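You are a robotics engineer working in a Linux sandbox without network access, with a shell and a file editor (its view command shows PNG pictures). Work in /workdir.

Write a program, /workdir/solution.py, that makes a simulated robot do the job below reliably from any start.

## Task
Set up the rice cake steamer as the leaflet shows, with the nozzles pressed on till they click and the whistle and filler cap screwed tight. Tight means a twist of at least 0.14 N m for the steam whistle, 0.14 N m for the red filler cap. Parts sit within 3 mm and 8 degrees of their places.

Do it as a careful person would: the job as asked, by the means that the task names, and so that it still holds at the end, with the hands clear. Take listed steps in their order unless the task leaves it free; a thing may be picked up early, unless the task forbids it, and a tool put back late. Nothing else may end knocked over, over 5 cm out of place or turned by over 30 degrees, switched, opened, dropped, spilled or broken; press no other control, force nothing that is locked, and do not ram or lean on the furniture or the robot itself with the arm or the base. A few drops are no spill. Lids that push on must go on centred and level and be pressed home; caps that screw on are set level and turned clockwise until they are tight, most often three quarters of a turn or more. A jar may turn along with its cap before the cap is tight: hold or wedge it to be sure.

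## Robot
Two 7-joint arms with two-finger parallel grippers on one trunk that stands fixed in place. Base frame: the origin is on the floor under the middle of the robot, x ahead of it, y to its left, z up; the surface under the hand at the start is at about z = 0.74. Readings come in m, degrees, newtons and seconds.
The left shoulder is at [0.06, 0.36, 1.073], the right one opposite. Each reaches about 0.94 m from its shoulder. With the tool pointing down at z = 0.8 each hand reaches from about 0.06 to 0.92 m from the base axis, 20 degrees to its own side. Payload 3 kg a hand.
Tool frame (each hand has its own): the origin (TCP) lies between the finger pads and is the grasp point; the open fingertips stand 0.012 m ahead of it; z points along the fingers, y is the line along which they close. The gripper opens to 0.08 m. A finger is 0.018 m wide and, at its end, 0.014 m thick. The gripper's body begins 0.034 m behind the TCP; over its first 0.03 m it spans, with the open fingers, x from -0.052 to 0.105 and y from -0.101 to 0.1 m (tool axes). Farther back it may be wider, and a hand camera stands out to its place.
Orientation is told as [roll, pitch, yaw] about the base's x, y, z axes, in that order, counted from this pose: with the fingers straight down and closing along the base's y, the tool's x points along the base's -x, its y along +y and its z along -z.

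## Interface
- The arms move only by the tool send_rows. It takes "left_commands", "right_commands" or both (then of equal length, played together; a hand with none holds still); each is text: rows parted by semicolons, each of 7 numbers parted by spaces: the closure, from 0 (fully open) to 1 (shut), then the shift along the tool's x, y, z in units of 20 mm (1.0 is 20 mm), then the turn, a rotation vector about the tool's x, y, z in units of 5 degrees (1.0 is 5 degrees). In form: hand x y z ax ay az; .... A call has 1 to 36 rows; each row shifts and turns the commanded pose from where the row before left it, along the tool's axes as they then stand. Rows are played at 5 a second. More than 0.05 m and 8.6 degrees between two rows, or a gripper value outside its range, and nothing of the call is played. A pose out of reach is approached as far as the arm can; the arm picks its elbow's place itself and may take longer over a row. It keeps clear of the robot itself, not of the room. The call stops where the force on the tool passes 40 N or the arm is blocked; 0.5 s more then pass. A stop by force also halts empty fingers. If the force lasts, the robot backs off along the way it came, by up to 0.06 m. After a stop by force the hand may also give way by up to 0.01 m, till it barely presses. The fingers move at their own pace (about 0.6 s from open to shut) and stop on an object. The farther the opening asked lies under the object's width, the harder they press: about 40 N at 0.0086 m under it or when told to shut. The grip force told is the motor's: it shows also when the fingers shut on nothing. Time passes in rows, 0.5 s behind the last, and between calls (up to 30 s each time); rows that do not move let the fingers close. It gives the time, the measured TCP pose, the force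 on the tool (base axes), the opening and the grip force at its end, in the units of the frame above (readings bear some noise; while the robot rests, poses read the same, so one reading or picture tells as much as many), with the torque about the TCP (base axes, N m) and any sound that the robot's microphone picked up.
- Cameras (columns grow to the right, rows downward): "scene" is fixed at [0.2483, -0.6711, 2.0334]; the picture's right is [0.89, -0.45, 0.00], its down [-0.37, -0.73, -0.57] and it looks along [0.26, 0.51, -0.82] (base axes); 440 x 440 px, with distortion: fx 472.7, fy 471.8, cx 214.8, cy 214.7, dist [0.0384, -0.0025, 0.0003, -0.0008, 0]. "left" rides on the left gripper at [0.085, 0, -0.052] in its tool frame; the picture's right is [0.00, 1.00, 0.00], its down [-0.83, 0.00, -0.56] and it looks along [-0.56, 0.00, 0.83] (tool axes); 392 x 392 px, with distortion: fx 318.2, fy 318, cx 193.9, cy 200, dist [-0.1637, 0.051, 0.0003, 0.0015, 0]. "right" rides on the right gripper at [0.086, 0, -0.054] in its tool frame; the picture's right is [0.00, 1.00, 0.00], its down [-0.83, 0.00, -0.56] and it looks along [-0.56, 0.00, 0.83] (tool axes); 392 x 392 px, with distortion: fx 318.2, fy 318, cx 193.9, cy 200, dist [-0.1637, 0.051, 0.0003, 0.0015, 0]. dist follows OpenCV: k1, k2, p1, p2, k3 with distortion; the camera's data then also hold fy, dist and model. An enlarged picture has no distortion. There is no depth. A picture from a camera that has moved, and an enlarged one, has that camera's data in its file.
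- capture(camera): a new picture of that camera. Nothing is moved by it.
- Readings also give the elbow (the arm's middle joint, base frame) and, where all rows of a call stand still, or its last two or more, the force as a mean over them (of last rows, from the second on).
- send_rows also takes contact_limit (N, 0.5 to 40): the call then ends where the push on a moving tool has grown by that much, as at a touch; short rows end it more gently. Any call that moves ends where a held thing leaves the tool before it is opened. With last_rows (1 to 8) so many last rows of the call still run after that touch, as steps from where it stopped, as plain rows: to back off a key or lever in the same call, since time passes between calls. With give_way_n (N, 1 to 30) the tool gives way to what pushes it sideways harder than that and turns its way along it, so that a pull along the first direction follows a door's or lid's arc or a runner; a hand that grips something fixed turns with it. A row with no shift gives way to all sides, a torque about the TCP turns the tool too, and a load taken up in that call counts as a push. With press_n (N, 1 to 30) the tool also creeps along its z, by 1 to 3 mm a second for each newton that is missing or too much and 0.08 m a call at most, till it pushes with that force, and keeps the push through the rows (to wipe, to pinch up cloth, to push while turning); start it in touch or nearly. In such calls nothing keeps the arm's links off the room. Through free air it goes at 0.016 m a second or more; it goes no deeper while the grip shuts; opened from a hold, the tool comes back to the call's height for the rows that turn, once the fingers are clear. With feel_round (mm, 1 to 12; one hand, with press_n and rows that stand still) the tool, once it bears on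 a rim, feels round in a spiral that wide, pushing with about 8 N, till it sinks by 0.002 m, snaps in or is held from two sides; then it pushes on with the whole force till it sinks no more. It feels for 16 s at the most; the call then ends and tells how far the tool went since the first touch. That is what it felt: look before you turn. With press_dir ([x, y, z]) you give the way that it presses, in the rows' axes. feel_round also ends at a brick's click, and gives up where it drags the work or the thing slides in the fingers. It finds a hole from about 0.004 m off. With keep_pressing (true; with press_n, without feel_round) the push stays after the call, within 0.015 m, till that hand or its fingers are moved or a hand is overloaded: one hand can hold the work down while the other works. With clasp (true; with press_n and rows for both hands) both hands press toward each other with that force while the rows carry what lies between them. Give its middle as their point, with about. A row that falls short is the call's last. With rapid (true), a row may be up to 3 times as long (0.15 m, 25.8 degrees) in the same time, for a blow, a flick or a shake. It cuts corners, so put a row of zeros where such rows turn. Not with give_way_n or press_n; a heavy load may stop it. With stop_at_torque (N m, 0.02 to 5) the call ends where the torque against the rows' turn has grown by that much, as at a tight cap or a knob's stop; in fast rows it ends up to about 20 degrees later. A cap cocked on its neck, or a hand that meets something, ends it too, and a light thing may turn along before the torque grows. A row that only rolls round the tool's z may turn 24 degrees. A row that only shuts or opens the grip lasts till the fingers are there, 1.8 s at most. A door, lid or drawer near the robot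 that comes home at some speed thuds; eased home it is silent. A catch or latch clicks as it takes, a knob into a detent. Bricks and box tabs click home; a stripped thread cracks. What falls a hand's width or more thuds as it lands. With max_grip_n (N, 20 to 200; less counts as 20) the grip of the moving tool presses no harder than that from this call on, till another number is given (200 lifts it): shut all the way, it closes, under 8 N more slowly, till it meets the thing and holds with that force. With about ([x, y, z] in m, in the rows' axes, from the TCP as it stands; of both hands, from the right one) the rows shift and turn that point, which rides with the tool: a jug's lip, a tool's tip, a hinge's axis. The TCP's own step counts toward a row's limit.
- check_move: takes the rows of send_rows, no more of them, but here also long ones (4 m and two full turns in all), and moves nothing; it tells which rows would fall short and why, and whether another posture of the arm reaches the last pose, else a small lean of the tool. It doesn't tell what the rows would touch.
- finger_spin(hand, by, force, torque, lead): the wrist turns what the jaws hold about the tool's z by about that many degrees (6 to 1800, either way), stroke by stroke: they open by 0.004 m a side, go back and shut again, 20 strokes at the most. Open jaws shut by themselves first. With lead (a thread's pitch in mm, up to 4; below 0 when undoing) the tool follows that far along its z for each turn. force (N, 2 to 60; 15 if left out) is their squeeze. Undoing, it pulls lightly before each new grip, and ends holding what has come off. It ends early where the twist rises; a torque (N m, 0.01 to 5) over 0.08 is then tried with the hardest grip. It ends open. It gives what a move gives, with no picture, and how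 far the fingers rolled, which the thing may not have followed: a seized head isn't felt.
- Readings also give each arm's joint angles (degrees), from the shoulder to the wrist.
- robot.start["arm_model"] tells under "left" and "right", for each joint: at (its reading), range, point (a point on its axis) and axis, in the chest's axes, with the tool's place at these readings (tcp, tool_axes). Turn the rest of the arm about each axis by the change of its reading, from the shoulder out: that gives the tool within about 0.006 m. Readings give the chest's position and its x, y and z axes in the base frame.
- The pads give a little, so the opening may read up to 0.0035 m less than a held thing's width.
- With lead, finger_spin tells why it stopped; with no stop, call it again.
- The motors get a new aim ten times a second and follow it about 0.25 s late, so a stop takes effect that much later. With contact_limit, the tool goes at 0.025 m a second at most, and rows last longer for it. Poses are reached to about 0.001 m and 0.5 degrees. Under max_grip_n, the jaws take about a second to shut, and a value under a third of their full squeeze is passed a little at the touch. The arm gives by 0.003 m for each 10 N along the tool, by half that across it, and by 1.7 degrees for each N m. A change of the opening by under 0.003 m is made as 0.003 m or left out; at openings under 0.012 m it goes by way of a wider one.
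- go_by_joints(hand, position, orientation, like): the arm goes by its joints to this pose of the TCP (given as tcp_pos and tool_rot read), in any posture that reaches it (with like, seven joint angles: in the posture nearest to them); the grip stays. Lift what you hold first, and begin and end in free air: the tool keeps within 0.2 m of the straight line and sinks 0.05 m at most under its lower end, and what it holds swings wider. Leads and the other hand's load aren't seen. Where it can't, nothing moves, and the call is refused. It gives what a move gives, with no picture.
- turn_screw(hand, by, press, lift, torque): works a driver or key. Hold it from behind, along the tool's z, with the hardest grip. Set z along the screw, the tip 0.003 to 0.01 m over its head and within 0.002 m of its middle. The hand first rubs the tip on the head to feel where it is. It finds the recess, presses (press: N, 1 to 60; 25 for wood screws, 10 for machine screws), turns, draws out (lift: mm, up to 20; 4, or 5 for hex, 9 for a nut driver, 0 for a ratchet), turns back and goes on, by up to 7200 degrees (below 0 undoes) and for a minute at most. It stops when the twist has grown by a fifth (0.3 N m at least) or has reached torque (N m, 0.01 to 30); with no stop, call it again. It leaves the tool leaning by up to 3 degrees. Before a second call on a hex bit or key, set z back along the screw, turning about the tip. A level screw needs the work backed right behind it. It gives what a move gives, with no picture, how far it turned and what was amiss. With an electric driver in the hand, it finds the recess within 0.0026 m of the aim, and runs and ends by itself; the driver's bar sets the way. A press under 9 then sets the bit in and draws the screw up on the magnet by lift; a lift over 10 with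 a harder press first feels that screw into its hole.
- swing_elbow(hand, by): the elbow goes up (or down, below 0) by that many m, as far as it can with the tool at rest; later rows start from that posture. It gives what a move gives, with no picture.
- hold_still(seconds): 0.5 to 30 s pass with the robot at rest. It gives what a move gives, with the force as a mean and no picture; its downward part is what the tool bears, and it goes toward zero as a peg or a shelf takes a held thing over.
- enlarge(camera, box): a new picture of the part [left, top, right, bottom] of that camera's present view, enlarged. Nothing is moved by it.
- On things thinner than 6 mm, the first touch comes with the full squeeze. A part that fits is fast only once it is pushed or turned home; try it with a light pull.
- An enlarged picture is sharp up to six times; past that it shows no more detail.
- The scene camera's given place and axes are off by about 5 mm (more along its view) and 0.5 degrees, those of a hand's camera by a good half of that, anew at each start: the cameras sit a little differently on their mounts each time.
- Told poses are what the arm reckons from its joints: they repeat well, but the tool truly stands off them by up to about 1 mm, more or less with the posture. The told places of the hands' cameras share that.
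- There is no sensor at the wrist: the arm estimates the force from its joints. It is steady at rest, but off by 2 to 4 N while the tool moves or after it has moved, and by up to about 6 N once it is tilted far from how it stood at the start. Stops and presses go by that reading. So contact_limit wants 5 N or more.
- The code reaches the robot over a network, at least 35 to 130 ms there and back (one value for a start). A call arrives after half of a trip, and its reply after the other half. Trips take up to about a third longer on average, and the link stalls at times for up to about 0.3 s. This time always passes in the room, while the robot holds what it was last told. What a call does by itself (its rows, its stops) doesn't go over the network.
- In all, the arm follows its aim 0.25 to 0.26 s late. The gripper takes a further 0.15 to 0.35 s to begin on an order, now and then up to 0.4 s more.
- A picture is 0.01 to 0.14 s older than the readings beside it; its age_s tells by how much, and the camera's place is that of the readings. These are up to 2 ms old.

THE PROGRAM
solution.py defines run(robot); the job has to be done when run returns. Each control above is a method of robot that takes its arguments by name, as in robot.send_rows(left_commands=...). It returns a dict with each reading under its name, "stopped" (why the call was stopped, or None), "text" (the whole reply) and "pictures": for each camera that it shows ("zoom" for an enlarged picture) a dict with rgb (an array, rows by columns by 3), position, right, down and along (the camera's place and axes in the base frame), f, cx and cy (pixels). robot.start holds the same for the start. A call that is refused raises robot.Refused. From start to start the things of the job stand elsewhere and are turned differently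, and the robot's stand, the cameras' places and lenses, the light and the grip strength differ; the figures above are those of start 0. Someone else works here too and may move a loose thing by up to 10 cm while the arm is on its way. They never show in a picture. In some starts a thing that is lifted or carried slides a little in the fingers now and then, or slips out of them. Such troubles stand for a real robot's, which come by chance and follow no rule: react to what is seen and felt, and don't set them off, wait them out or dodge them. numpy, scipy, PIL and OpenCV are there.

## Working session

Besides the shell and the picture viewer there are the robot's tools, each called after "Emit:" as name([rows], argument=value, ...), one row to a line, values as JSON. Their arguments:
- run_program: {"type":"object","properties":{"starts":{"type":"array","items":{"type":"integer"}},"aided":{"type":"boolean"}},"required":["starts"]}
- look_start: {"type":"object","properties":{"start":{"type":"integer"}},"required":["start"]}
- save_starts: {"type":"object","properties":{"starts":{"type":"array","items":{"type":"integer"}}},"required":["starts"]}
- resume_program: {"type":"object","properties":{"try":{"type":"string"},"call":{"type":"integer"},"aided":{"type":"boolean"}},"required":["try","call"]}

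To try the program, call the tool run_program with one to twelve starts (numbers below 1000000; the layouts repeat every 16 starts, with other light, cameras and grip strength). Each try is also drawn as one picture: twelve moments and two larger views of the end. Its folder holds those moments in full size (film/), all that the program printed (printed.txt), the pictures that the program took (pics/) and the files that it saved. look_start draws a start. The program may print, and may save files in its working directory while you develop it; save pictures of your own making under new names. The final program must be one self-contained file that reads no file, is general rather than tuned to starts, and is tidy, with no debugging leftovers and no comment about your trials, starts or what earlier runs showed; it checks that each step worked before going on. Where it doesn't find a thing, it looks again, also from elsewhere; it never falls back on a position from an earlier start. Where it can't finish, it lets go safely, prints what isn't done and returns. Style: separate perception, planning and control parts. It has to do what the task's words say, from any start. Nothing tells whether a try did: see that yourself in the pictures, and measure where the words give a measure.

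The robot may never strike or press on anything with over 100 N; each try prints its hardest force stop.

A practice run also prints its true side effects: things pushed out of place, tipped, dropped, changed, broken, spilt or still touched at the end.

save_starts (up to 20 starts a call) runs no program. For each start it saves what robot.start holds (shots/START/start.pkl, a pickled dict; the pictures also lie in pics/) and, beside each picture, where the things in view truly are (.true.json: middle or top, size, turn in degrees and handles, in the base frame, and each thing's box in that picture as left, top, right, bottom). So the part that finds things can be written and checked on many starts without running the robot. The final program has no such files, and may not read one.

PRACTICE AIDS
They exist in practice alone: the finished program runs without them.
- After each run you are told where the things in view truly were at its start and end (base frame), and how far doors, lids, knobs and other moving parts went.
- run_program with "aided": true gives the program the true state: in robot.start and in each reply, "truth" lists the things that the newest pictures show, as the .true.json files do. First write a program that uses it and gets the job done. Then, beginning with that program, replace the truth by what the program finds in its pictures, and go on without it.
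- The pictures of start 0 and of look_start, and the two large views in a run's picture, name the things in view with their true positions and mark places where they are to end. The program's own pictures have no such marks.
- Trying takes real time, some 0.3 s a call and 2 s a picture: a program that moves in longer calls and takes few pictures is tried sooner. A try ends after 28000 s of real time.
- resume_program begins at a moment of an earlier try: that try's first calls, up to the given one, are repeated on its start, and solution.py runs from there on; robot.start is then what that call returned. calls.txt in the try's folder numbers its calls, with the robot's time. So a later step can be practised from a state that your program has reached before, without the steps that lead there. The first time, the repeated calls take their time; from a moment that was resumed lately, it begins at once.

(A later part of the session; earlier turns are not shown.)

```bash
cd /workdir && cat src/40_reach.py src/42_plan.py
```

```text
# ======================================================================================================
# Planning
# ======================================================================================================

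class Chain:
    """The kinematics of one arm."""
    EASY_POSTURE = np.array([0, 20, 0, 115, 0, 45, 0.0])

    def __init__(self, start, side):
        model = start['arm_model'][side]
        chest, tool = shift(*start['chest position']), shift(*model['tcp'])
        chest[:3, :3], tool[:3, :3] = np.transpose(start['chest axes']), np.transpose(model['tool_axes'])
        self.tool = chest @ tool
        self.points = transform(chest, model['point'])
        self.axes = unit(np.array(model['axis']) @ chest[:3, :3].T)
        self.zero = np.array(model['at'])
        self.low, self.high = np.transpose(model['range'])
        self.shoulder = self.points[0]
        self.sense = -np.sign(self.axes[0, 2])

    def forward(self, angles):
        """For rows of joint angles: the tool's poses, and the joints' places and axes."""
        frames = np.tile(np.eye(4), (len(angles), 1, 1))
        step, points, axes = frames.copy(), [], []
        for point, axis, angle in zip(self.points, self.axes, np.radians(angles - self.zero).T):
            points.append(frames[:, :3, :3] @ point + frames[:, :3, 3])
            axes.append(frames[:, :3, :3] @ axis)
            step[:, :3, :3] = Rotation.from_rotvec(angle[:, None] * axis).as_matrix()
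            step[:, :3, 3] = point - step[:, :3, :3] @ point
            frames = frames @ step
        return frames @ self.tool, np.stack(points, 1), np.stack(axes, 1)

    def lean_and_yaw(self, pose):
        """The tool's lean from straight down (a rotation vector), and its yaw within the wrist's travel."""
        lean = unit(np.cross(-Z, pose[:3, 2])) * np.radians(angle_between(-Z, pose[:3, 2]))
        yaw = heading(-Rotation.from_rotvec(-lean).apply(pose[:3, 0]))
        middle = heading(pose[:3, 3] - self.shoulder) + self.sense * (self.low[6] + self.high[6]) / 2
        return lean, middle + wrap(yaw - middle)

    def postures(self, poses):
        """For each pose: the joint angles that reach it with the elbow up (nan if none do), and the middles of the
        balls that then cover the wrist and the forearm, which bulges toward the other arm."""
        easy = np.tile(self.EASY_POSTURE, (len(poses), 1))
        for row, pose in zip(easy, poses):
            bearing = heading(pose[:3, 3] - self.shoulder)
            row[[0, 6]] = self.sense * np.array([-bearing, self.lean_and_yaw(pose)[1] - bearing])
        angles = easy.copy()
        for _ in range(18):
            tools, points, axes = self.forward(angles)
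            spin = Rotation.from_matrix(poses[:, :3, :3] @ tools[:, :3, :3].transpose(0, 2, 1)).as_rotvec()
            error = np.c_[poses[:, :3, 3] - tools[:, :3, 3], 0.3 * spin]
            slopes = np.concatenate([np.cross(axes, tools[:, None, :3, 3] - points), 0.3 * axes], 2)
            normal = slopes.transpose(0, 2, 1) @ slopes + (1e-4 + 0.02 * length(error))[:, None, None] * np.eye(6)
            step = np.degrees(slopes @ np.linalg.solve(normal, error[..., None]))[..., 0]
            angles += step / np.maximum(1, np.abs(step).max(1, keepdims=True) / 25)
        angles[length(error) > 0.5 * MM] = np.nan
        elbow, wrist, bulge = points[:, 3], points[:, 4], -0.075 * self.sense * axes[:, 5]
        balls = [wrist + share * (elbow - wrist) + out * bulge for share in (0, 0.15, 0.3, 0.5) for out in (0, 1)]
        balls.append((wrist + tools[:, :3, 3] - 0.207 * tools[:, :3, 2]) / 2)
        return angles, np.stack(balls, 1)

    def between(self, start, end, step=0.045, turn_step=8.0):
        """Poses along a straight line, turning the way round that the wrist can follow."""
        (lean0, yaw0), (lean1, yaw1) = self.lean_and_yaw(start), self.lean_and_yaw(end)
        turned = abs(yaw1 - yaw0) + np.degrees(length(lean1 - lean0))
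        count = 1 + int(max(length(end[:3, 3] - start[:3, 3]) / step, turned / turn_step))
        return [nudged(turn(Z, yaw0 + s * (yaw1 - yaw0)) @ FINGERS_DOWN,
                       np.r_[start[:3, 3] + s * (end[:3, 3] - start[:3, 3]), lean0 + s * (lean1 - lean0)])
                for s in np.arange(1, count + 1) / count]


class Relief:
    """The heights of all that stands on the table. What lies over them can be reached from straight above."""
    CORNER, CELLS = np.array([-0.1, -1.0]), (1400, 2100)
    MARGINS = (1, 2, 4, 7, 12)      # mm of room to the side, as the cells are 1 mm wide

    def __init__(self, table, things):
        heights = np.full(self.CELLS, 1000, np.int16)
        cv2.fillConvexPoly(heights, self.polygon(table), 0)
        cv2.polylines(heights, [self.polygon(table)], True, 0, 260)
        heights[:int((table[:, 0].min() - self.CORNER[0]) / MM)] = 0
        hulls = [transform(thing.pose, hull) for thing in things for hull in thing.kind.shape.hulls]
        for hull in sorted(hulls, key=lambda hull: hull[:, 2].max()):
            cv2.fillConvexPoly(heights, self.polygon(hull), round((hull[:, 2].max() - TABLE_Z) / MM))
        self.table = table
        self.layers = [cv2.dilate(heights, disc(margin)) for margin in self.MARGINS]

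    def polygon(self, points):
        return cv2.convexHull(np.int32(np.rint((points[:, :2] - self.CORNER) / MM))[:, ::-1].copy())

    def height_over(self, points, layer=-1):
        cells = np.clip(np.rint((points[..., :2] - self.CORNER) / MM).astype(int), 0, np.subtract(self.CELLS, 1))
        return points[..., 2] - TABLE_Z - MM * self.layers[layer][cells[..., 0], cells[..., 1]]

    def room(self, points):
        """How many mm the points could go to any side without meeting something."""
        for layer in reversed(range(len(self.MARGINS))):
            points = points[self.height_over(points, layer) < 0]
            if not len(points):
                return self.MARGINS[layer]
        return 0

    def free_spots(self, chains, radius, count=5):
        """The best places on the table for a thing of that radius: roomy ones that both arms reach with ease."""
        free = np.uint8(self.layers[0][::10, ::10] == 0)
        free &= cv2.fillConvexPoly(np.zeros_like(free), self.polygon(self.table) // 10, 1)
        room = cv2.distanceTransform(free, cv2.DIST_L2, 5) * 10 * MM
        places = self.CORNER + np.stack(np.indices(room.shape), -1) * 10 * MM
        arms = sum(np.abs(length(places - chain.shoulder[:2]) - 0.53) < 0.2 for chain in chains)
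        worth = (np.minimum(room, radius + 0.1) + 0.1 * places[..., 0] + 0.08 * arms) * (arms > 0) * (room > 0.04)
        spots = []
        while len(spots) < count and worth.max() > 0:
            spots.append(places.reshape(-1, 2)[worth.argmax()])
            worth[length(places - spots[-1]) < 0.08] = 0
        return spots


@functools.lru_cache(maxsize=32)
def hand_points(opening):
    return np.vstack([Shape(boxes=finger_boxes(opening)).surface(3 * MM), GRIPPER_BODY.surface(9 * MM)])


def arm_points(balls):
    return np.vstack(balls[:, None] + WRIST_BALL)


def pose_costs(chains, relief, poses, openings):
    """How awkward it is for each arm (rows) to bring its hand down to each pose (columns); inf where it can't."""
    costs = np.full((len(chains), len(poses)), np.inf)
    rooms = [relief.room(transform(pose, points[::16])) and relief.room(transform(pose, points))
             for pose, points in zip(poses, map(hand_points, np.broadcast_to(openings, len(poses))))]
    clear = np.flatnonzero(rooms)
    for row, chain in zip(costs, chains) if len(clear) else ():
        for i, angles, balls in zip(clear, *chain.postures(np.array(poses)[clear])):
            spare = min(np.min(angles - chain.low), np.min(chain.high - angles), angles[3] - 25)
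            lean = angle_between(poses[i][:3, 2], -Z)
            if spare > 12 and balls[0, 0] > 0.18 and lean < 76:
                room = min(rooms[i], relief.room(arm_points(balls)))
                row[i] = 12 / room + 25 / spare + lean / 12 if room else np.inf
    return costs


def route(chain, relief, start, end, points, step=0.045):
    """Tool poses up from the start, over all that is between and down to the end, for a tool with these points."""
    across = [start, *chain.between(start, end, step / 3.1, 2.6)]
    needed = [pose[2, 3] + 0.025 - relief.height_over(np.vstack([transform(pose, points), arm_points(balls)])).min()
              for pose, balls in zip(across, chain.postures(np.array(across))[1])]
    needed = np.minimum(needed, TABLE_Z + 0.45)
    needed = np.maximum(maximum_filter1d(needed, 11, mode='nearest'), [pose[2, 3] for pose in across])
    heights = np.minimum(np.maximum.accumulate(needed), np.maximum.accumulate(needed[::-1])[::-1])
    raised = [shift(z=height - pose[2, 3]) @ pose for pose, height in zip(across, heights)]
    stops = [start, *raised[:-1:3], raised[-1], end]
    return [pose for a, b in zip(stops, stops[1:]) if not np.allclose(a, b) for pose in chain.between(a, b, step)]
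@dataclass
class Grasp:
    tool: np.ndarray
    hold: np.ndarray    # the thing's pose in the tool's frame
    width: float        # of the thing between the shut pads
    opening: float      # of the fingers on their way down
    cost: float
    side: str = ''


@dataclass
class Transfer:
    thing: Thing = None
    grasp: Grasp = None
    goals: tuple = ()   # the thing's poses that would do, the easiest first
    cost: float = np.inf
    ending: str = 'set down'    # or 'mount', or 'slide' for a thing that is not lifted


PLAY = 9 * MM       # how much wider than a thing the fingers open
SPINS = range(0, 360, 15)
# Ever more thorough searches for a grasp. Each tries turns round the thing, leans of the hand, shifts (mm) of
# the pads off the thing's axis, and slopes of the line along which the fingers close.
SEARCHES = ((SPINS, (0, -8, 8, -16, 16, -26, 26, -38, 38, 46, 54), (0,), (0,)),
            (np.arange(0, 360, 7.5), range(-40, 56, 5), (0, -3.5, 3.5), (0,)),
            (np.arange(0, 360, 7.5), range(-30, 51, 8), (0, -3.5, 3.5), (-8, 8)))


def tool_at(point, closing, lean, offset, width, floor):
    """The tool with its pads round the point, or as near as the floor lets the fingertips."""
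    up = unit(Z - closing * closing[2])
    tool = shift(*point)
    tool[:3, :3] = np.c_[np.cross(closing, up), closing, up]
    tool = tool @ FINGERS_DOWN @ shift(offset * MM) @ turn(Y, lean) @ shift(z=-PAD_MIDDLE)
    lowest = tool[2, 3] - np.abs(tool[2, :3]) @ (9 * MM, (width + PLAY) / 2 + 14 * MM, 12.3 * MM)
    return shift(z=max(floor + 2.5 * MM - lowest, 0)) @ tool


def grip_lines(thing, spins):
    """The level lines along which the fingers can close on the thing: across its axis, or from end to end.

    Each is (the thing's pose, spun to match; point; direction; width; cost).
    """
    kind, pose = thing.kind, thing.pose
    level = np.cross(Z, pose[:3, 2])
    if length(level) > 0.1 and kind is not LID:
        spins = heading(level @ pose[:3, :3]) + np.array([-90, 90])
    for spin in spins:
        spun = pose @ shift(*np.multiply(kind.grip_axis, MM)) @ turn(Z, spin)
        for rank, (height, width) in enumerate(np.multiply(kind.grips, MM)):
            cost = 2 * abs(np.sin(np.radians(spin))) if kind is LID else rank
            yield pose if kind is LID else spun, transform(spun, height * Z), spun[:3, 1], width, cost
        along = np.cross(spun[:3, 1], Z)
        ends = (transform(pose, kind.shape.corners) - thing.middle) @ along
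        if abs(tilt_of(pose) - 90) < 12 and np.ptp(ends) + PLAY < FULL_OPENING:
            yield spun, thing.middle + along * (ends.min() + ends.max()) / 2, along, round(np.ptp(ends), 4), 3


def grasps(thing, spins=SPINS, leans=(0,), offsets=(0,), slopes=(0,)):
    """The ways to take the thing, with the hand leaning about the line along which its fingers close.

    On a lying rod they may close aslant, as they swing it square.
    """
    shape = thing.kind.shape
    surface = transform(thing.pose, shape.surface(3 * MM))
    floor = transform(thing.pose, shape.corners)[:, 2].min()
    for line, lean, offset in itertools.product(grip_lines(thing, spins), leans, offsets):
        pose, point, closing, width, cost = line
        tool, opening = tool_at(point, closing, lean, offset, width, floor), width + PLAY
        hold = inverse(tool) @ pose
        if point[2] < floor + 4.5 * MM or not hand_clears(thing.kind, tuple(np.round(hold, 4).flat), width):
            continue
        rod = tilt_of(pose) > 75 and shape.radius > 1.6 * width
        for slant, slope in itertools.product((0, -20, 20, -35, 35, -50, 50) if rod else (0,), slopes):
            if slant or slope:
                skewed = unit(transform(turn(Z, slant), closing) + np.radians(slope) * Z)
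                tool = tool_at(point, skewed, lean, offset, width, floor)
                near = transform(inverse(tool), surface)
                reach = np.abs(near[np.abs(near @ np.cross(tool[2, :3], Y)) < 16 * MM, 1]).max()
                opening = np.ceil((2 * reach + PLAY) / 0.002) * 0.002
            if opening <= FULL_OPENING:
                yield Grasp(tool, hold, width, opening, cost + abs(slant) / 9 + abs(offset) / 3 + abs(slope) / 2)


@functools.lru_cache(maxsize=256)
def hand_clears(kind, hold, width):
    """Whether the hand touches the thing that it holds with nothing but its pads."""
    points = transform(inverse(np.reshape(hold, (4, 4))), hand_points(width + 2 * MM))
    near = length(points - kind.shape.middle) < kind.shape.radius + 5 * MM
    return np.all(kind.shape.distance(points[near]) > 0.5 * MM)


def come_to_rest(kind, pose):
    """The pose that a thing takes when it is let go on the table in this one."""
    if tilt_of(pose) > kind.sway + 1:
        return pose
    return shift(*pose[:2, 3], TABLE_Z) @ turn(Z, heading(pose[:3, 0]))


def cheapest(choices, default=Transfer()):
    return min(choices, key=lambda choice: choice.cost, default=default)


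class Planner:
    """Chooses what is carried next, by which hand and in which grasp."""
    EASY = 4.5      # the cost up to which a grasp needs no second thought
    DETOUR = 3      # the cost of setting something down on the way
    SLIDE = 0.03    # how far the steamer is slid to make room

    def __init__(self, chains, scene):
        self.chains, self.scene = chains, scene

    def relief(self, *left_out):
        return Relief(self.scene.table, [thing for thing in self.scene.things if thing not in left_out])

    def picks(self, thing, relief):
        """The grasps that an arm has room for, the easiest first."""
        picks = []
        for search in SEARCHES:
            options = list(grasps(thing, *search))
            costs = pose_costs(self.chains.values(), relief, [g.tool for g in options], [g.opening for g in options])
            picks += [replace(grasp, side=side, cost=grasp.cost + cost) for side, row in zip(self.chains, costs)
                      for grasp, cost in zip(options, row) if cost < np.inf]
            if sum(pick.cost < self.EASY or search is not SEARCHES[0] for pick in picks) > 3:
                break
        return sorted(picks, key=lambda pick: pick.cost)

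    def put(self, thing, grasp, goals, relief):
        """The transfer of a thing that is held in this grasp."""
        tools = [goal @ inverse(grasp.hold) for goal in goals]
        costs = pose_costs([self.chains[grasp.side]], relief, tools, grasp.width + PLAY)[0]
        return Transfer(thing, grasp, [goals[i] for i in np.argsort(costs)], grasp.cost + costs.min(initial=np.inf))

    def transfer(self, thing, picks, goals, relief):
        """The easiest way to bring a thing to one of the goals."""
        best, tried = Transfer(), set()
        for grasp in itertools.takewhile(lambda grasp: grasp.cost + 1 < best.cost, picks):
            hold = (grasp.side, *np.round(grasp.hold, 3).flat)
            if hold not in tried:
                tried.add(hold)
                best = cheapest([best, self.put(thing, grasp, goals, relief)])
        return best

    def grasp_in_place(self, kind, pose, relief):
        """The easiest grasp from straight above of a part on its seat, or None."""
        options = [grasp for grasp in grasps(Thing(kind, pose)) if not grasp.cost]
        costs = pose_costs(self.chains.values(), relief, [g.tool for g in options], options[0].opening)
        return cheapest([replace(grasp, side=side, cost=cost) for side, row in zip(self.chains, costs)
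                         for grasp, cost in zip(options, row) if cost < np.inf], None)

    def vantage(self, grasp):
        """A pose from which the hand's camera overlooks the place of the grasp: an upright one, if there is room."""
        chain, over = self.chains[grasp.side], shift(z=0.16) @ grasp.tool
        upright = shift(*over[:3, 3]) @ turn(Z, chain.lean_and_yaw(over)[1]) @ FINGERS_DOWN
        return upright if pose_costs([chain], self.relief(), [upright], FULL_OPENING)[0, 0] < np.inf else over

    def over_steamer(self):
        """The arm and the pose from which a hand's camera looks down on all the seats."""
        lid = self.scene.the(LID).pose
        poses = [lid @ turn(Z, spin) @ shift(0.04, 0, 0.27) @ turn(Y, 20) @ FINGERS_DOWN for spin in SPINS]
        costs = pose_costs(self.chains.values(), self.relief(), poses, FULL_OPENING)
        arm, best = np.unravel_index(costs.argmin(), costs.shape)
        return list(self.chains)[arm], poses[best]

    def seat_goals(self, kind, seat):
        """The poses of a part on its seat. The lid goes on so that its two threads can be reached."""
        place = self.scene.place(kind, seat)
        if kind is not LID:
            return [place @ turn(Z, spin) for spin in SPINS]
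        goals, relief = [place, place @ turn(Z, 180)], self.relief(self.scene.the(LID))
        return [goal for goal in goals
                if all(self.grasp_in_place(part, goal @ shift(*np.multiply(part.seats[0], MM)), relief)
                       for part in (CAP, WHISTLE))] or goals

    def table_goals(self, kind, tilt, relief):
        """Poses of a tilted thing at free places. A thing that stays lying is laid so that it can be stood up."""
        rest = shift(z=TABLE_Z + 4 * MM * (kind is CAP)) @ resting(kind.shape, tilt)
        spots, surface = relief.free_spots(self.chains.values(), kind.shape.radius), kind.shape.surface(6 * MM)
        goals = [shift(*spot) @ turn(Z, bearing) @ rest for spot in spots for bearing in SPINS[::2]]
        goals = [goal for goal in goals if relief.room(transform(goal, surface) + MM * Z) > 7]
        righting = [grasp for grasp in grasps(Thing(kind, rest), leans=(-26,)) if grasp.hold[2, 2] < 0.2]
        if abs(tilt) <= kind.sway or not goals or not righting:
            return goals
        grasp = min(righting, key=lambda grasp: grasp.cost + grasp.hold[2, 2])
        tools = [goal @ inverse(rest) @ grasp.tool for goal in goals]
        costs = pose_costs(self.chains.values(), relief, tools, grasp.opening).min(0)
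        return [goal for goal, cost in zip(goals, costs) if cost <= costs.min() + 1]

    def staging(self, thing, picks, relief):
        """A transfer to a free place on the table, where the thing then stands as nearly upright as can be."""
        kind = thing.kind
        standing = [np.linspace(-kind.sway, kind.sway, 5 if kind.sway > 20 else 3)] if kind.sway else []
        for tilts in standing + [(-rest, rest) for rest in kind.rests[1:]] if picks else ():
            options = [self.transfer(thing, picks, self.table_goals(kind, tilt, relief), relief) for tilt in tilts]
            best = cheapest(replace(option, cost=option.cost + 2 * bool(tilt)) for option, tilt in zip(options, tilts))
            if best.thing:
                return best
        return Transfer()

    def laying_down(self, thing, grasp):
        """A transfer of a held thing to the table: as for staging if the hand can do that, else at any tilt."""
        relief = self.relief(thing)
        best = self.staging(thing, [grasp], relief)
        return best if best.thing else cheapest(
            self.transfer(thing, [grasp], self.table_goals(thing.kind, tilt, relief), relief) for tilt in SPINS)

    def relief_round(self, thing, seat, *ignored):
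        """The relief for bringing a thing to the seat. The fingers may touch the nozzle that it goes onto."""
        bearer = self.scene.bearer(thing.kind, seat)
        return self.relief(thing, *ignored, bearer if bearer.kind is NOZZLE else None)

    def mounting(self, thing, grasp, seat):
        """The transfer of a held part to its seat."""
        return self.put(thing, grasp, self.seat_goals(thing.kind, seat), self.relief_round(thing, seat))

    def toward_seat(self, thing, seat, ignored=()):
        """The first transfer on the thing's easiest way to the seat, with the cost of the whole way.

        A lying part with two like ends is stood up first, so that it can be seen which end is up.
        """
        kind, relief = thing.kind, self.relief_round(thing, seat, *ignored)
        picks, goals = self.picks(thing, relief), self.seat_goals(kind, seat)
        doubtful = kind.bore and tilt_of(thing.pose) > 45
        direct = Transfer() if doubtful else replace(self.transfer(thing, picks, goals, relief), ending='mount')
        staging = Transfer() if direct.cost < 2 * self.EASY else self.staging(thing, picks, relief)
        if staging.thing:
            staged = Thing(kind, come_to_rest(kind, staging.goals[0]))
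            onward = self.transfer(staged, self.picks(staged, relief), goals, relief).cost
            righted = tilt_of(staged.pose) < tilt_of(thing.pose) - 20
            staging.cost += self.DETOUR + min(onward, 30 if righted else np.inf)
        return cheapest([direct, staging])

    def clearing(self, thing, seat):
        """A transfer that takes one of the parts which hem the thing in to a free place. The pusher goes last."""
        near = [other for other in self.scene.loose(*PARTS) if 0 < length(other.middle - thing.middle) < 0.2]
        for movable in [other for other in near if other.kind is not PUSHER], near:
            while movable and (wish := self.toward_seat(thing, seat, movable)).thing:
                hand = transform(wish.grasp.tool, hand_points(wish.grasp.opening))
                in_way = [other for other in movable if Relief(self.scene.table, [other]).room(hand) < 7]
                transfer = cheapest(map(self.aside, in_way))
                if transfer.thing or not in_way:
                    return replace(transfer, cost=transfer.cost + self.DETOUR + wish.cost)
                movable = [other for other in movable if other not in in_way]
        return Transfer()

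    def aside(self, thing):
        thing = self.scene.topmost(thing)
        relief = self.relief(thing)
        return self.staging(thing, self.picks(thing, relief), relief)

    def sliding(self, thing):
        """A transfer that slides the steamer, by the lid's knob, a little away from a thing that it hems in."""
        scene = self.scene
        lid, boiler, relief = scene.the(LID), scene.the(BOILER), self.relief(thing, *scene.steamer())
        if not scene.mounted or not self.picks(thing, self.relief(*scene.steamer(), *scene.loose(*PARTS))):
            return Transfer()
        walls = transform(boiler.pose, BOILER.shape.surface(6 * MM))
        away = heading(walls[length(walls - thing.middle).argmin()] - thing.middle)
        moves = [shift(*transform(turn(Z, away + aside), self.SLIDE * X)) for aside in (0, -25, 25, -50, 50)]
        goals = [move @ lid.pose for move in moves if relief.room(transform(move, walls) + 3 * MM * Z) > 1
                 and length(transform(move, boiler.middle) - scene.first_seen[BOILER]) < 1.4 * self.SLIDE]
        return replace(self.transfer(lid, self.picks(lid, self.relief(lid)), goals[:1], relief), ending='slide')

    def next_transfer(self, things, seat):
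        """What to carry next so that one of the things gets to the seat."""
        bare = [thing for thing in things if self.scene.topmost(thing) is thing]
        best = cheapest(self.toward_seat(thing, seat) for thing in bare) if bare else self.aside(things[0])
        if not best.thing or best.grasp.cost > self.EASY + self.DETOUR:
            best = cheapest([best, *(self.clearing(thing, seat) for thing in bare)])
        return best if best.thing else self.sliding(things[0])


def post(x, y, lean, yaw=0):
    return shift(x, y, TABLE_Z + 0.43) @ turn(Z, yaw) @ turn(Y, lean) @ FINGERS_DOWN


# Tool poses from which the hands' cameras see the whole table between them, and where an idle hand waits.
LOOKOUTS = {'left': [post(0.48, 0.24, 30), post(0.67, 0.22, 15), post(0.68, 0.54, 15), post(0.48, 0.55, 30)],
            'right': [post(0.48, -0.08, 30), post(0.65, -0.10, 15), post(0.68, -0.40, 15), post(0.48, -0.40, 30)]}
OTHER_LOOKOUTS = {'left': [post(0.36, 0.30, 32), post(0.78, 0.30, 35), post(0.75, 0.60, 22, 25),
                           post(0.45, 0.66, 30, 30)],
                  'right': [post(0.36, -0.05, 32), post(0.75, -0.05, 35), post(0.78, -0.35, 22),
                            post(0.38, -0.35, 32, -20)]}
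PARKED = {'left': post(0.36, 0.50, 10), 'right': post(0.36, -0.40, 10)}
```

```bash
cd /workdir && cat src/30_find.py; cat dev/trace.py; cat lg.sh seg.sh ed.py
```

```text
def bodies(things, *left_out):
    return [thing.body for thing in things if thing not in left_out]


def overlaps(part, things):
    """Whether the part's core lies inside one of the things, so that it can't be true."""
    core = part.kind.shape.middle + 0.4 * (part.kind.shape.corners - part.kind.shape.middle)
    return any(shape.distance(transform(inverse(pose) @ part.pose, core)).min() < 0 for shape, pose in bodies(things))


def find_table(views):
    """The outline of the green table top."""
    points = []
    for view in views:
        green = cv2.morphologyEx(np.uint8(view.has(GREEN)), cv2.MORPH_OPEN, disc(4))
        for contour in cv2.findContours(green, cv2.RETR_EXTERNAL, cv2.CHAIN_APPROX_SIMPLE)[0]:
            if cv2.contourArea(contour) > 0.05 * green.size:
                points.extend(view.at_height(contour[:, 0], TABLE_Z)[:, :2])
    return cv2.convexHull(np.float32(points))[:, 0].astype(float) if points else None


def unblocked(view):
    blocked = sum(view.outline(*body) for body in view.blockers)
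    return cv2.dilate(blocked, disc(5)) == 0


def big_guesses(kind, views, table, foot):
    """The poses, with the foot at that height, at which a big thing's top best covers a patch of its tint."""
    cell, (ahead, half_x, half_y, top) = 4 * MM, np.multiply(kind.face, MM)
    corner = table.min(0) - 0.05
    places = corner + cell * np.stack(np.indices(np.int32((np.ptp(table, axis=0) + 0.1) / cell)), -1)
    votes = np.zeros((*places.shape[:2], 2))
    for view in views:
        pixels = view.project(np.dstack([places, np.full(places.shape[:2], foot + top)]))
        layers = np.dstack([view.has(kind.tint), unblocked(view)]).astype(np.uint8)
        tinted, free = np.moveaxis(sample(layers, pixels), 2, 0) * view.inside(pixels)
        votes += np.dstack([tinted * free, free])
    on_table = cv2.fillConvexPoly(np.zeros(places.shape[:2]), np.int32((table - corner) / cell)[:, ::-1].copy(), 1)
    patches = np.float32(on_table * votes[..., 0] / (votes[..., 1] + 0.01))
    offsets = cell * (np.stack(np.indices((121, 121)), -1) - 60)
    best, yaws = np.full(patches.shape, -1.0), np.zeros(patches.shape)
    for yaw in range(0, 180, 2):
        beyond = (np.abs(offsets @ turn(Z, yaw)[:2, :2]) - (half_x, half_y)).max(2)
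        inside, around = beyond < 0, (beyond > 0) & (beyond < 14 * MM)
        score = cv2.filter2D(patches, -1, inside / inside.sum() - around / around.sum(), borderType=cv2.BORDER_CONSTANT)
        yaws[score > best], best = yaw, np.maximum(best, score)
    for _ in range(3):
        peak = np.unravel_index(best.argmax(), best.shape)
        for yaw in yaws[peak], yaws[peak] + 180:
            yield shift(*places[peak], foot) @ turn(Z, yaw) @ shift(-ahead)
        best[length(places - places[peak]) < 0.06] = -1


def find_big(kind, views, table, others, feet=(0,)):
    """A big thing with its foot at one of the heights (mm) over the table, or None."""
    best = Fit(None)
    sway = 3 if kind is LID else 0
    for foot in feet:
        for guess in big_guesses(kind, views, table, TABLE_Z + foot * MM):
            fit = fit_edges(kind.shape, guess, views, freedom((9, 9, 0), (0, 0, 3)), 14 * MM, others, 4 * MM)
            fit = fit_edges(kind.shape, fit.pose, views, freedom((3, 3, 3), (sway, sway, 1)), 0, others, 3 * MM)
            singly = [fit_edges(kind.shape, fit.pose, [view], freedom((2, 2, 1), (0, 0, 0.3)), 0, others, 3 * MM)
                      for view in views]
            fit.support = sum(each.support * each.count for each in singly) / (sum(each.count for each in singly) + 20)
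            best = max(best, fit, key=lambda each: each.support)
            if best.support > 0.85:
                return Thing(kind, best.pose)
    return Thing(kind, best.pose) if best.support > 0.55 else None


@dataclass
class Spot:
    """A patch of a view that has the tint of a part."""
    view: View
    pixel: np.ndarray
    area: float
    tints: list


class PartFinder:
    """Accounts for what the views show on the table, part by part."""

    def __init__(self, views, table, things):
        self.views, self.things = views, []
        self.unexplained = {view: unblocked(view) & self.over_table(view, table) for view in views}
        for thing in things:
            self.add(thing)

    @staticmethod
    def over_table(view, table):
        places = view.at_height(np.stack(np.indices(view.size[::-1])[::-1], -1)[::8, ::8], TABLE_Z)[..., :2]
        inward = unit(np.roll(table, -1, 0) - table)[:, ::-1] * (-1, 1)
        inside = (places @ inward.T - np.sum(table * inward, 1)).min(2) > 15 * MM
        return cv2.resize(np.uint8(inside), tuple(view.size), interpolation=cv2.INTER_NEAREST) > 0

    def add(self, thing):
        self.things.append(thing)
        for view in self.views:
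            covered = cv2.dilate(view.outline(*thing.body), disc(min(3 * MM / view.pixel_size(thing.middle), 12))) > 0
            self.unexplained[view] &= ~covered if thing.kind is LEAFLET else ~(covered & view.has(thing.kind.tint))

    def spots(self, view):
        tints = {kind.tint for kind in PARTS}
        pixel = view.pixel_size(view.at_height(view.size / 2, TABLE_Z))
        odd = np.uint8(self.unexplained[view] & np.any([view.has(tint) for tint in tints], 0))
        depth = cv2.distanceTransform(cv2.morphologyEx(odd, cv2.MORPH_CLOSE, disc(1.6 * MM / pixel)), cv2.DIST_L2, 5)
        labels = cv2.connectedComponents(np.uint8(depth > 2 * MM / pixel))[1]
        for label, box in enumerate(find_objects(labels), 1):
            patch = labels[box] == label
            if depth[box][patch].max() > 3.5 * MM / pixel:
                middle = np.mean(np.nonzero(patch), 1) + (box[0].start, box[1].start)
                present = [tint for tint in tints if view.has(tint)[box][patch].mean() > 0.2]
                yield Spot(view, middle[::-1], patch.sum() * pixel ** 2, present)

    def floors_under(self, spot):
        """The heights of the surfaces on which what shows at the spot may rest."""
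        floors = [TABLE_Z]
        for thing in (thing for thing in self.things if thing.kind in (LID, RACK, CAP, NOZZLE)):
            top = transform(thing.pose, thing.kind.shape.corners)[:, 2].max()
            if thing.kind.face:
                top = thing.pose[2, 3] + thing.kind.face[3] * MM
            points = np.array([spot.view.at_height(spot.pixel, top + rise) - rise * Z for rise in (0.005, 0.04)])
            near = thing.kind.shape.distance(transform(inverse(thing.pose), points)).min() < 15 * MM
            if near and min(abs(top - floor) for floor in floors) > 8 * MM:
                floors.append(top)
        return floors

    def guesses(self, spot, upright):
        """The upright, or else the tipped, parts whose outlines best cover the spot."""
        guesses = [guess for kind in self.wanted() if kind.tint in spot.tints
                   for floor in self.floors_under(spot) for tilt in kind.rests if (tilt == 0) == upright
                   for guess in self.best_bearings(spot, kind, shift(z=floor) @ resting(kind.shape, tilt))]
        guesses.sort(key=lambda guess: -guess[0])
        return [thing for score, thing in guesses[:8] if score > 0.4 * guesses[0][0] > 0]

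    def best_bearings(self, spot, kind, rest):
        """The scores and parts for the two turns of the resting part that best cover the spot."""
        view, height = spot.view, transform(rest, kind.shape.middle)[2]
        centre = view.at_height(spot.pixel, height)
        pixel = view.pixel_size(centre)
        half, play = int(1.3 * kind.shape.radius / pixel), int((0.7 * kind.shape.radius + 8 * MM) / pixel)
        corner = np.int32(spot.pixel) - half
        tinted, free, green = self.windows(view, kind, corner - play, 2 * (half + play))
        evidence, tried = np.float32(tinted * free - 0.4 * green - 0.15), []
        for bearing in range(0, 360, 15) if 1 < tilt_of(rest) < 179 else (0,):
            pose = shift(*centre[:2]) @ turn(Z, bearing) @ rest
            outline = np.float32(view.outline(kind.shape, pose, corner, 2 * half))
            _, score, _, place = cv2.minMaxLoc(cv2.matchTemplate(evidence, outline, cv2.TM_CCORR))
            pose = shift(*view.at_height(spot.pixel + place - play, height) - centre) @ pose
            if kind.shape.dots:
                shifts = 0.8 * MM * np.array(list(itertools.product(range(-8, 9), range(-8, 9), [0])))
                dots = dottedness(kind.shape, pose, view, shifts)
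                score *= 0.3 + dots.max()
                pose = shift(*shifts[dots.argmax()]) @ pose if dots.max() > 0.6 else pose
            tried.append((score, Thing(kind, pose)))
        scores = np.array([score for score, _ in tried])
        peaks = np.flatnonzero(scores >= np.max([np.roll(scores, step) for step in (-2, -1, 1, 2)], 0))
        return [tried[i] for i in peaks[np.argsort(-scores[peaks])][:2]]

    def windows(self, view, kind, corner, size):
        """In a square of the view: the pixels of the part's tint, the unexplained ones, and the table's."""
        return [cv2.warpAffine(mask.view(np.uint8), np.c_[np.eye(2), -corner], (size, size), flags=cv2.INTER_NEAREST)
                for mask in (view.has(kind.tint), self.unexplained[view], view.has(GREEN))]

    def likeness(self, kind, fit, view):
        """How much the view looks like the part at the fitted pose, from 0 to 1."""
        middle = transform(fit.pose, kind.shape.middle)
        pixel = view.pixel_size(middle)
        half = int((1.3 * kind.shape.radius + 5 * MM) / pixel)
        corner = np.int32(view.project(middle)) - half
        tinted, free, green = self.windows(view, kind, corner, 2 * half)
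        away = cv2.distanceTransform(1 - view.outline(kind.shape, fit.pose, corner, 2 * half), cv2.DIST_L2, 3)
        inside, around = away == 0, (away > 1.5) & (away < 1.5 + 3 * MM / pixel)
        coloured = min(((tinted * free)[inside].sum() + 5) / (0.3 * free[inside].sum() + 5), 1)
        filled = (1 - green[inside].mean()) * coloured * fit.count / (fit.count + 5)
        dots = 0.55 + 0.6 * dottedness(kind.shape, fit.pose, view)[0] if kind.shape.dots else 1
        return np.sqrt(fit.support * filled) * (1 - (tinted * free)[around].mean()) * dots

    def confirm(self, guess, first):
        """Fits a part, guessed from one view, to all the views. Gives how sure that is, and the part."""
        kind, others = guess.kind, bodies(self.things)
        fits = {first: fit_edges(*guess.body, [first], freedom((4, 4, 0), (0, 0, 10)), 5 * MM, others, 2 * MM)}
        found = Thing(kind, fits[first].pose)
        if fits[first].count < 15 or self.likeness(kind, fits[first], first) < 0.35:
            return 0, found
        for view in self.views:
            if view is not first and view.shows(found.middle[None], others, 20)[0]:
                fits[view] = fit_edges(*found.body, [view], freedom((4, 4, 0)), 6 * MM, others)
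        normal, pull, rays = np.outer(Z, Z) / 4, np.zeros(3), []
        for view, fit in fits.items():
            ray = unit(found.middle - view.eye)
            rays.append((np.eye(3) - np.outer(ray, ray), fit.pose[:3, 3] - found.pose[:3, 3]))
            normal, pull = normal + rays[-1][0], pull + rays[-1][0] @ rays[-1][1]
        move = np.linalg.solve(normal, pull)
        scatter = np.mean([length(across @ (offset - move)) ** 2 for across, offset in rays]) / (8 * MM) ** 2
        likeness = np.average([self.likeness(kind, fit, view) for view, fit in fits.items()],
                              weights=[fit.count for fit in fits.values()])
        return likeness * np.exp(-scatter), Thing(kind, shift(*move) @ found.pose)

    def sureness(self, guess):
        """Like confirm, for a part that is expected at a place; it starts from the nearest view that shows it."""
        for view in sorted(self.views, key=lambda view: view.pixel_size(guess.middle)):
            if len(Trace(*guess.body, view, bodies(self.things)).points) >= 15:
                return self.confirm(guess, view)
        return 0, guess

    def wanted(self):
        return [kind for kind in PARTS if sum(thing.kind is kind for thing in self.things) < len(kind.seats)]

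    def find(self):
        """The parts that show besides the known things."""
        known = len(self.things)
        for rack in [thing for thing in self.things if thing.kind is RACK and PUSHER in self.wanted()]:
            holes = [self.sureness(Thing(PUSHER, rack.pose @ shift(x * MM, 0, 4 * MM))) for x in RACK_HOLES]
            sureness, pusher = max(holes, key=lambda each: each[0])
            if sureness > 0.7:
                self.add(pusher)
        while self.wanted() and self.explain_spots():
            pass
        return self.things[known:]

    def explain_spots(self):
        """Adds the parts that the spots surely are, and then the likeliest others. Tells whether there were any."""
        before, doubtful = len(self.things), []
        spots = [spot for view in self.views for spot in self.spots(view)]
        for spot in sorted(spots, key=lambda spot: (not spot.view.inside(spot.pixel, 40), -spot.area)):
            ray = spot.view.ray(spot.pixel)
            if any(length(np.cross(ray, thing.middle - spot.view.eye)) < 0.8 * thing.kind.shape.radius
                   for thing in self.things[before:]):
                continue
            for guess in (guess for upright in (True, False) for guess in self.guesses(spot, upright)):
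                sureness, part = self.confirm(guess, spot.view)
                if sureness > 0.8:
                    self.add(part)
                    break
                doubtful.append((sureness + 0.04 * (tilt_of(part.pose) < 1), part))
        sure = len(self.things)
        for sureness, part in sorted(doubtful, key=lambda each: -each[0]):
            alone = all(length(part.middle - other.middle) > 0.05 for other in self.things[sure:])
            if sureness > 0.5 and alone and part.kind in self.wanted() and not overlaps(part, self.things):
                self.add(part)
        return len(self.things) > before
import pickle, time, os, sys
np.set_printoptions(precision=2,suppress=True,linewidth=200)
_LOG=open('log.txt','w'); CALLS=[0]; NV=[0]; TRUTH={}; NOW=[0]; J={}
def log(*a): print(*a,file=_LOG,flush=True)
def fmt(p): return '[%.1f %.1f %.1f]'%tuple(np.asarray(p)[:3]*1e3)
def dfmt(a,b):
    d=difference(a,b); return fmt(d)+'(%.1f %.1f %.1f)'%tuple(np.degrees(d[3:]))
def short(t): return t.replace('the force on the tool changed by as much as was asked','touch').replace("; the commanded pose now lies on the row's line, as far along as the tool got",'').replace('stopped in ','').replace(' (left hand)','').replace(' (right hand)','')
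class Spy:
    def __init__(s,r): s.r=r; s.start=r.start; s.Refused=r.Refused
    def __getattr__(s,n):
        f=getattr(s.r,n)
        def g(**k):
            try: r=f(**k)
            except s.Refused as e: log('  REFUSED',n,e); raise
            CALLS[0]+=1; NOW[0]=r.get('time',NOW[0])
            if 'truth' in r: TRUTH['last']=r['truth']
            if n not in('enlarge','capture'):
                h=k.get('hand') or ('left' if 'left_commands' in k else 'right'); rows=k.get(h+'_commands','').count(';')+1
                extra=[l for l in r['text'].split('\n') if l.strip() and not l.startswith(('time','left_','right_','chest','left joints','right joints','stopped'))]
                log('  #%d t%.0f %s %s n%d'%(CALLS[0],r['time'],n[:4],h[0],rows),*('%s=%s'%(a,b) for a,b in k.items() if 'commands' not in a and a not in('hand','press_dir','max_grip_n','position','orientation','like')),fmt(r[h+'_tcp_pos']),r[h+'_tool_rot'],'F',r[h+'_wrist_force'],'w%.1f/%.0f'%(r[h+'_gripper_width']*1e3,r[h+'_gripper_force']),'STOP:'+short(r['stopped']) if r['stopped'] else '',*extra,*(('from',J.get(h),'to',np.int32(r[h+'_joint angles']),fmt(k['position'])) if 'like' in k else ())); J[h]=np.int32(r[h+'_joint angles'])
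            return r
        return g
def keep(name,view,**extra):
    d=dict(png=cv2.imencode('.png',view.rgb[:,:,::-1])[1],f=view.focal,cx=view.centre[0]+.5,cy=view.centre[1]+.5,camera=view.camera,blockers=[(s.boxes/MM,p) for s,p in view.blockers[:1]],**extra)
    pickle.dump(d,open(name+'.pkl','wb'))
os.makedirs('v',exist_ok=True)
_view=Arm.view
def view(self,picture):
    v=_view(self,picture); NV[0]+=1; v.n=NV[0]; keep('v/%d'%v.n,v,tool=self.pose,truth=TRUTH.get('last')); return v
Arm.view=view
FITS=open('fits.pkl','wb'); KK={k.name:k for k in (*BIG_THINGS,*PARTS)}; SH={id(k.shape):k.name for k in KK.values()}
def _wrap(name):
    f=globals()[name]
    def g(thing,views,*a,**k):
        fit=f(thing,views,*a,**k); vs=[v.n for v in (views if isinstance(views,list) else [views])]
        others=a[1] if name=='locate_held' else a[0]
        pickle.dump(dict(fn=name,kind=thing.kind.name,guess=thing.pose,pose=fit.pose,views=vs,support=fit.support,caller=sys._getframe(1).f_code.co_name,others=[(SH[id(s)],p) for s,p in others if id(s) in SH]),FITS); FITS.flush()
        m=shift(*thing.kind.shape.middle); T=inverse(a[0]) if name=='locate_held' else np.eye(4)
        if sys._getframe(1).f_code.co_name!='refresh' or fit.support<.65: log('   ',name,thing.kind.name,vs,'s%.2f n%d'%(fit.support,fit.count),dfmt(T@fit.pose@m,T@thing.pose@m))
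        return fit
    globals()[name]=g
_wrap('locate'); _wrap('locate_held')
def save_state(job,tag=''):
    s=job.scene; w=job.worker; st=dict(table=s.table,things=[(t.kind.name,t.pose) for t in s.things],mounted=[(k.name,k.seats.index(seat),s.things.index(t),t in s.fast) for (k,seat),t in s.mounted.items()],first={k.name:v for k,v in s.first_seen.items()},side=w.arm.side,
        arms={h:{k:v for k,v in a.__dict__.items() if k not in('robot','chain')} for h,a in w.arms.items()})
    pickle.dump(st,open('v/state_%d.pkl'%CALLS[0],'wb')); log('STATE',CALLS[0],tag,'cpu %.0f'%time.process_time(),'real %.0f'%(time.time()-T0))
T0=time.time()
def _hook(cls,name,before=None,after=None):
    f=getattr(cls,name)
    def g(self,*a,**k):
        if before: before(self,*a,**k)
        try: r=f(self,*a,**k)
        except Trouble as e:
            if name in('do','review','set_down'): log('TROUBLE',name,e)
            raise
        if after: after(self,r,*a,**k)
        return r
    setattr(cls,name,g)
def tdesc(t): return '%s %s t%.0f'%(t.kind.name,fmt(t.middle),tilt_of(t.pose))
_hook(Job,'do',lambda j,k,s:save_state(j,'%s %d'%(k.name,k.seats.index(s))))
_hook(Job,'take_stock',lambda j:save_state(j,'stock'))
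_hook(Job,'choose',None,lambda j,t,*a:log('PLAN',tdesc(t.thing),t.ending,t.grasp.side,'lean%.0f op%.0f c%.1f/%.1f'%(180-tilt_of(t.grasp.tool),t.grasp.opening*1e3,t.grasp.cost,t.cost)))
_hook(Scene,'refresh',None,lambda s,r,v:r and log('GONE',v.n,[tdesc(t) for t in r]))
_ls=is_seated
def is_seated(thing,view,others):
    fits=[]; fe=fit_edges
    globals()['fit_edges']=lambda *a,**k:fits.append(fe(*a,**k)) or fits[-1]
    try: r=_ls(thing,view,others)
    finally: globals()['fit_edges']=fe
    fit=max(fits,key=lambda f:f.support); m=shift(*thing.kind.shape.middle); who=sys._getframe(1).f_code.co_name; ok=bool(r)
    pickle.dump(dict(fn='seated',kind=thing.kind.name,guess=thing.pose,pose=fit.pose,views=[view.n],support=fit.support,caller=who+'-+'[ok],others=[(SH[id(s)],p) for s,p in others if id(s) in SH]),FITS); FITS.flush()
    log('    seated',who,ok,thing.kind.name,[view.n],'s%.2f n%d'%(fit.support,fit.count),dfmt(fit.pose@m,thing.pose@m)); return r
_ir=is_reversed
def is_reversed(t,v):
    r=_ir(t,v)
    if r: log('REVERSED',tdesc(t),v.n)
    return r
_hook(Worker,'review',None,lambda w,r:r or log('REVIEW changed',[(k.name,k.seats.index(s)) for k,s in w.scene.mounted]))
OLD=[]
def _surveyed(s,r,views):
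    log('SURVEY',views[0].n,views[-1].n,'missing',[k.name for k in s.missing()],'changed',[tdesc(t) for t in s.things if OLD and not any(k is t.kind and length(m-t.middle)<.006 for k,m in OLD)])
    pickle.dump([(t.kind.name,t.pose) for t in s.things],open('v/survey_%d.pkl'%views[0].n,'wb'))
_hook(Scene,'survey',lambda s,v:OLD.__setitem__(slice(None),[(t.kind,t.middle) for t in s.things]),_surveyed)
_hook(Worker,'insert',None,lambda w,r,g:log('INSERT',w.held.kind.name,r,dfmt(w.arm.pose@w.grasp.hold,g),'lean%.0f'%(180-tilt_of(w.arm.pose))))
_hook(Arm,'twist',None,lambda a,r,*x,**k:log('TWIST',np.array(r),'mean %.2f'%np.mean(r[-5:])))
def open_job(robot):
    spy=Spy(robot); st=None
    if robot.start.get('time',1)>0:
        folder,call,*more=open('/workdir/tmp/resume.txt').read().split(); spy.start=pickle.load(open(f'/workdir/runs/{folder}/v/start.pkl','rb')); st=pickle.load(open(f'/workdir/runs/{folder}/v/state_{call}.pkl','rb')); CALLS[0]=int(call)
    pickle.dump(spy.start,open('v/start.pkl','wb')); job=Job(spy)
    if st:
        s=job.scene; s.table=st['table']; s.things=[Thing(KK[n],p) for n,p in st['things']]; s.mounted={(KK[n],KK[n].seats[j]):s.things[i] for n,j,i,f in st['mounted']}; s.fast={s.things[i] for n,j,i,f in st['mounted'] if f}; s.first_seen={KK[n]:v for n,v in st['first'].items()}
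        for h,a in job.worker.arms.items(): a.__dict__.update(st['arms'][h])
        job.worker.arm=job.worker.arms[st['side']]
        if not more: job.take_stock=lambda:job.__dict__.pop('take_stock')
    return job
def run(robot):
    cv2.setNumThreads(1); job=open_job(robot); job.run(); job.report(); save_state(job,'end')
    import resource; log('RSS',resource.getrusage(resource.RUSAGE_SELF).ru_maxrss//1024)
# lg.sh RUN [pattern] [width]: the notable lines of each try's log
DEF='TROUBLE|GONE|REVERSED|REVIEW|leant|Traceback|REFUSED|INSERT.*False|STOP:[^r t]|STOP:row [0-9]+: [^t]|STOP:row [0-9]+: th|reach|thud|crack|SURVEY.*\[.[a-z]'
for d in runs/$1*; do echo "== $d $(grep -c . $d/log.txt) $(grep 'STATE' $d/log.txt | tail -1) $(grep RSS $d/log.txt)"; grep -E "${2:-$DEF}" $d/log.txt | sed "s,; the commanded pose is now the measured one,,; s,did not get where it was sent,NOGO," | uniq | head -${N:-14} | cut -c1-${3:-220}; done
# seg.sh RUN_START from to [width]: the log between two call numbers
d=runs/${1%_*}_start${1#*_}; awk -v a=$2 -v b=$3 '/^  #/{n=substr($1,2)+0} n>=a&&n<=b' $d/log.txt | sed 's/STOP:row.*first touch//; s/contact_limit/cl/; s/ send / /; s/^ *//' | grep -v "${X:-zzz}" | cut -c1-${4:-140}
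"""Small helpers for editing the sources."""
import re
def sub(f,old,new):
    p='/workdir/'+f; t=open(p).read(); assert t.count(old)==1,(f,t.count(old),old[:60]); open(p,'w').write(t.replace(old,new))
def func(f,name,new):
    """Replaces the function or method of that name (with nothing, if new is empty)."""
    p='/workdir/'+f; L=open(p).read().split('\n'); i=[k for k,l in enumerate(L) if re.match(r'\s*def %s\('%name,l)]; assert len(i)==1,(f,name,i); i=i[0]
    ind=len(L[i])-len(L[i].lstrip()); j=i+1
    while j<len(L) and (not L[j].strip() or len(L[j])-len(L[j].lstrip())>ind): j+=1
    if new:
        while not L[j-1].strip(): j-=1
    L[i:j]=new.strip('\n').split('\n') if new else []
    open(p,'w').write('\n'.join(L).rstrip('\n')+'\n')
```

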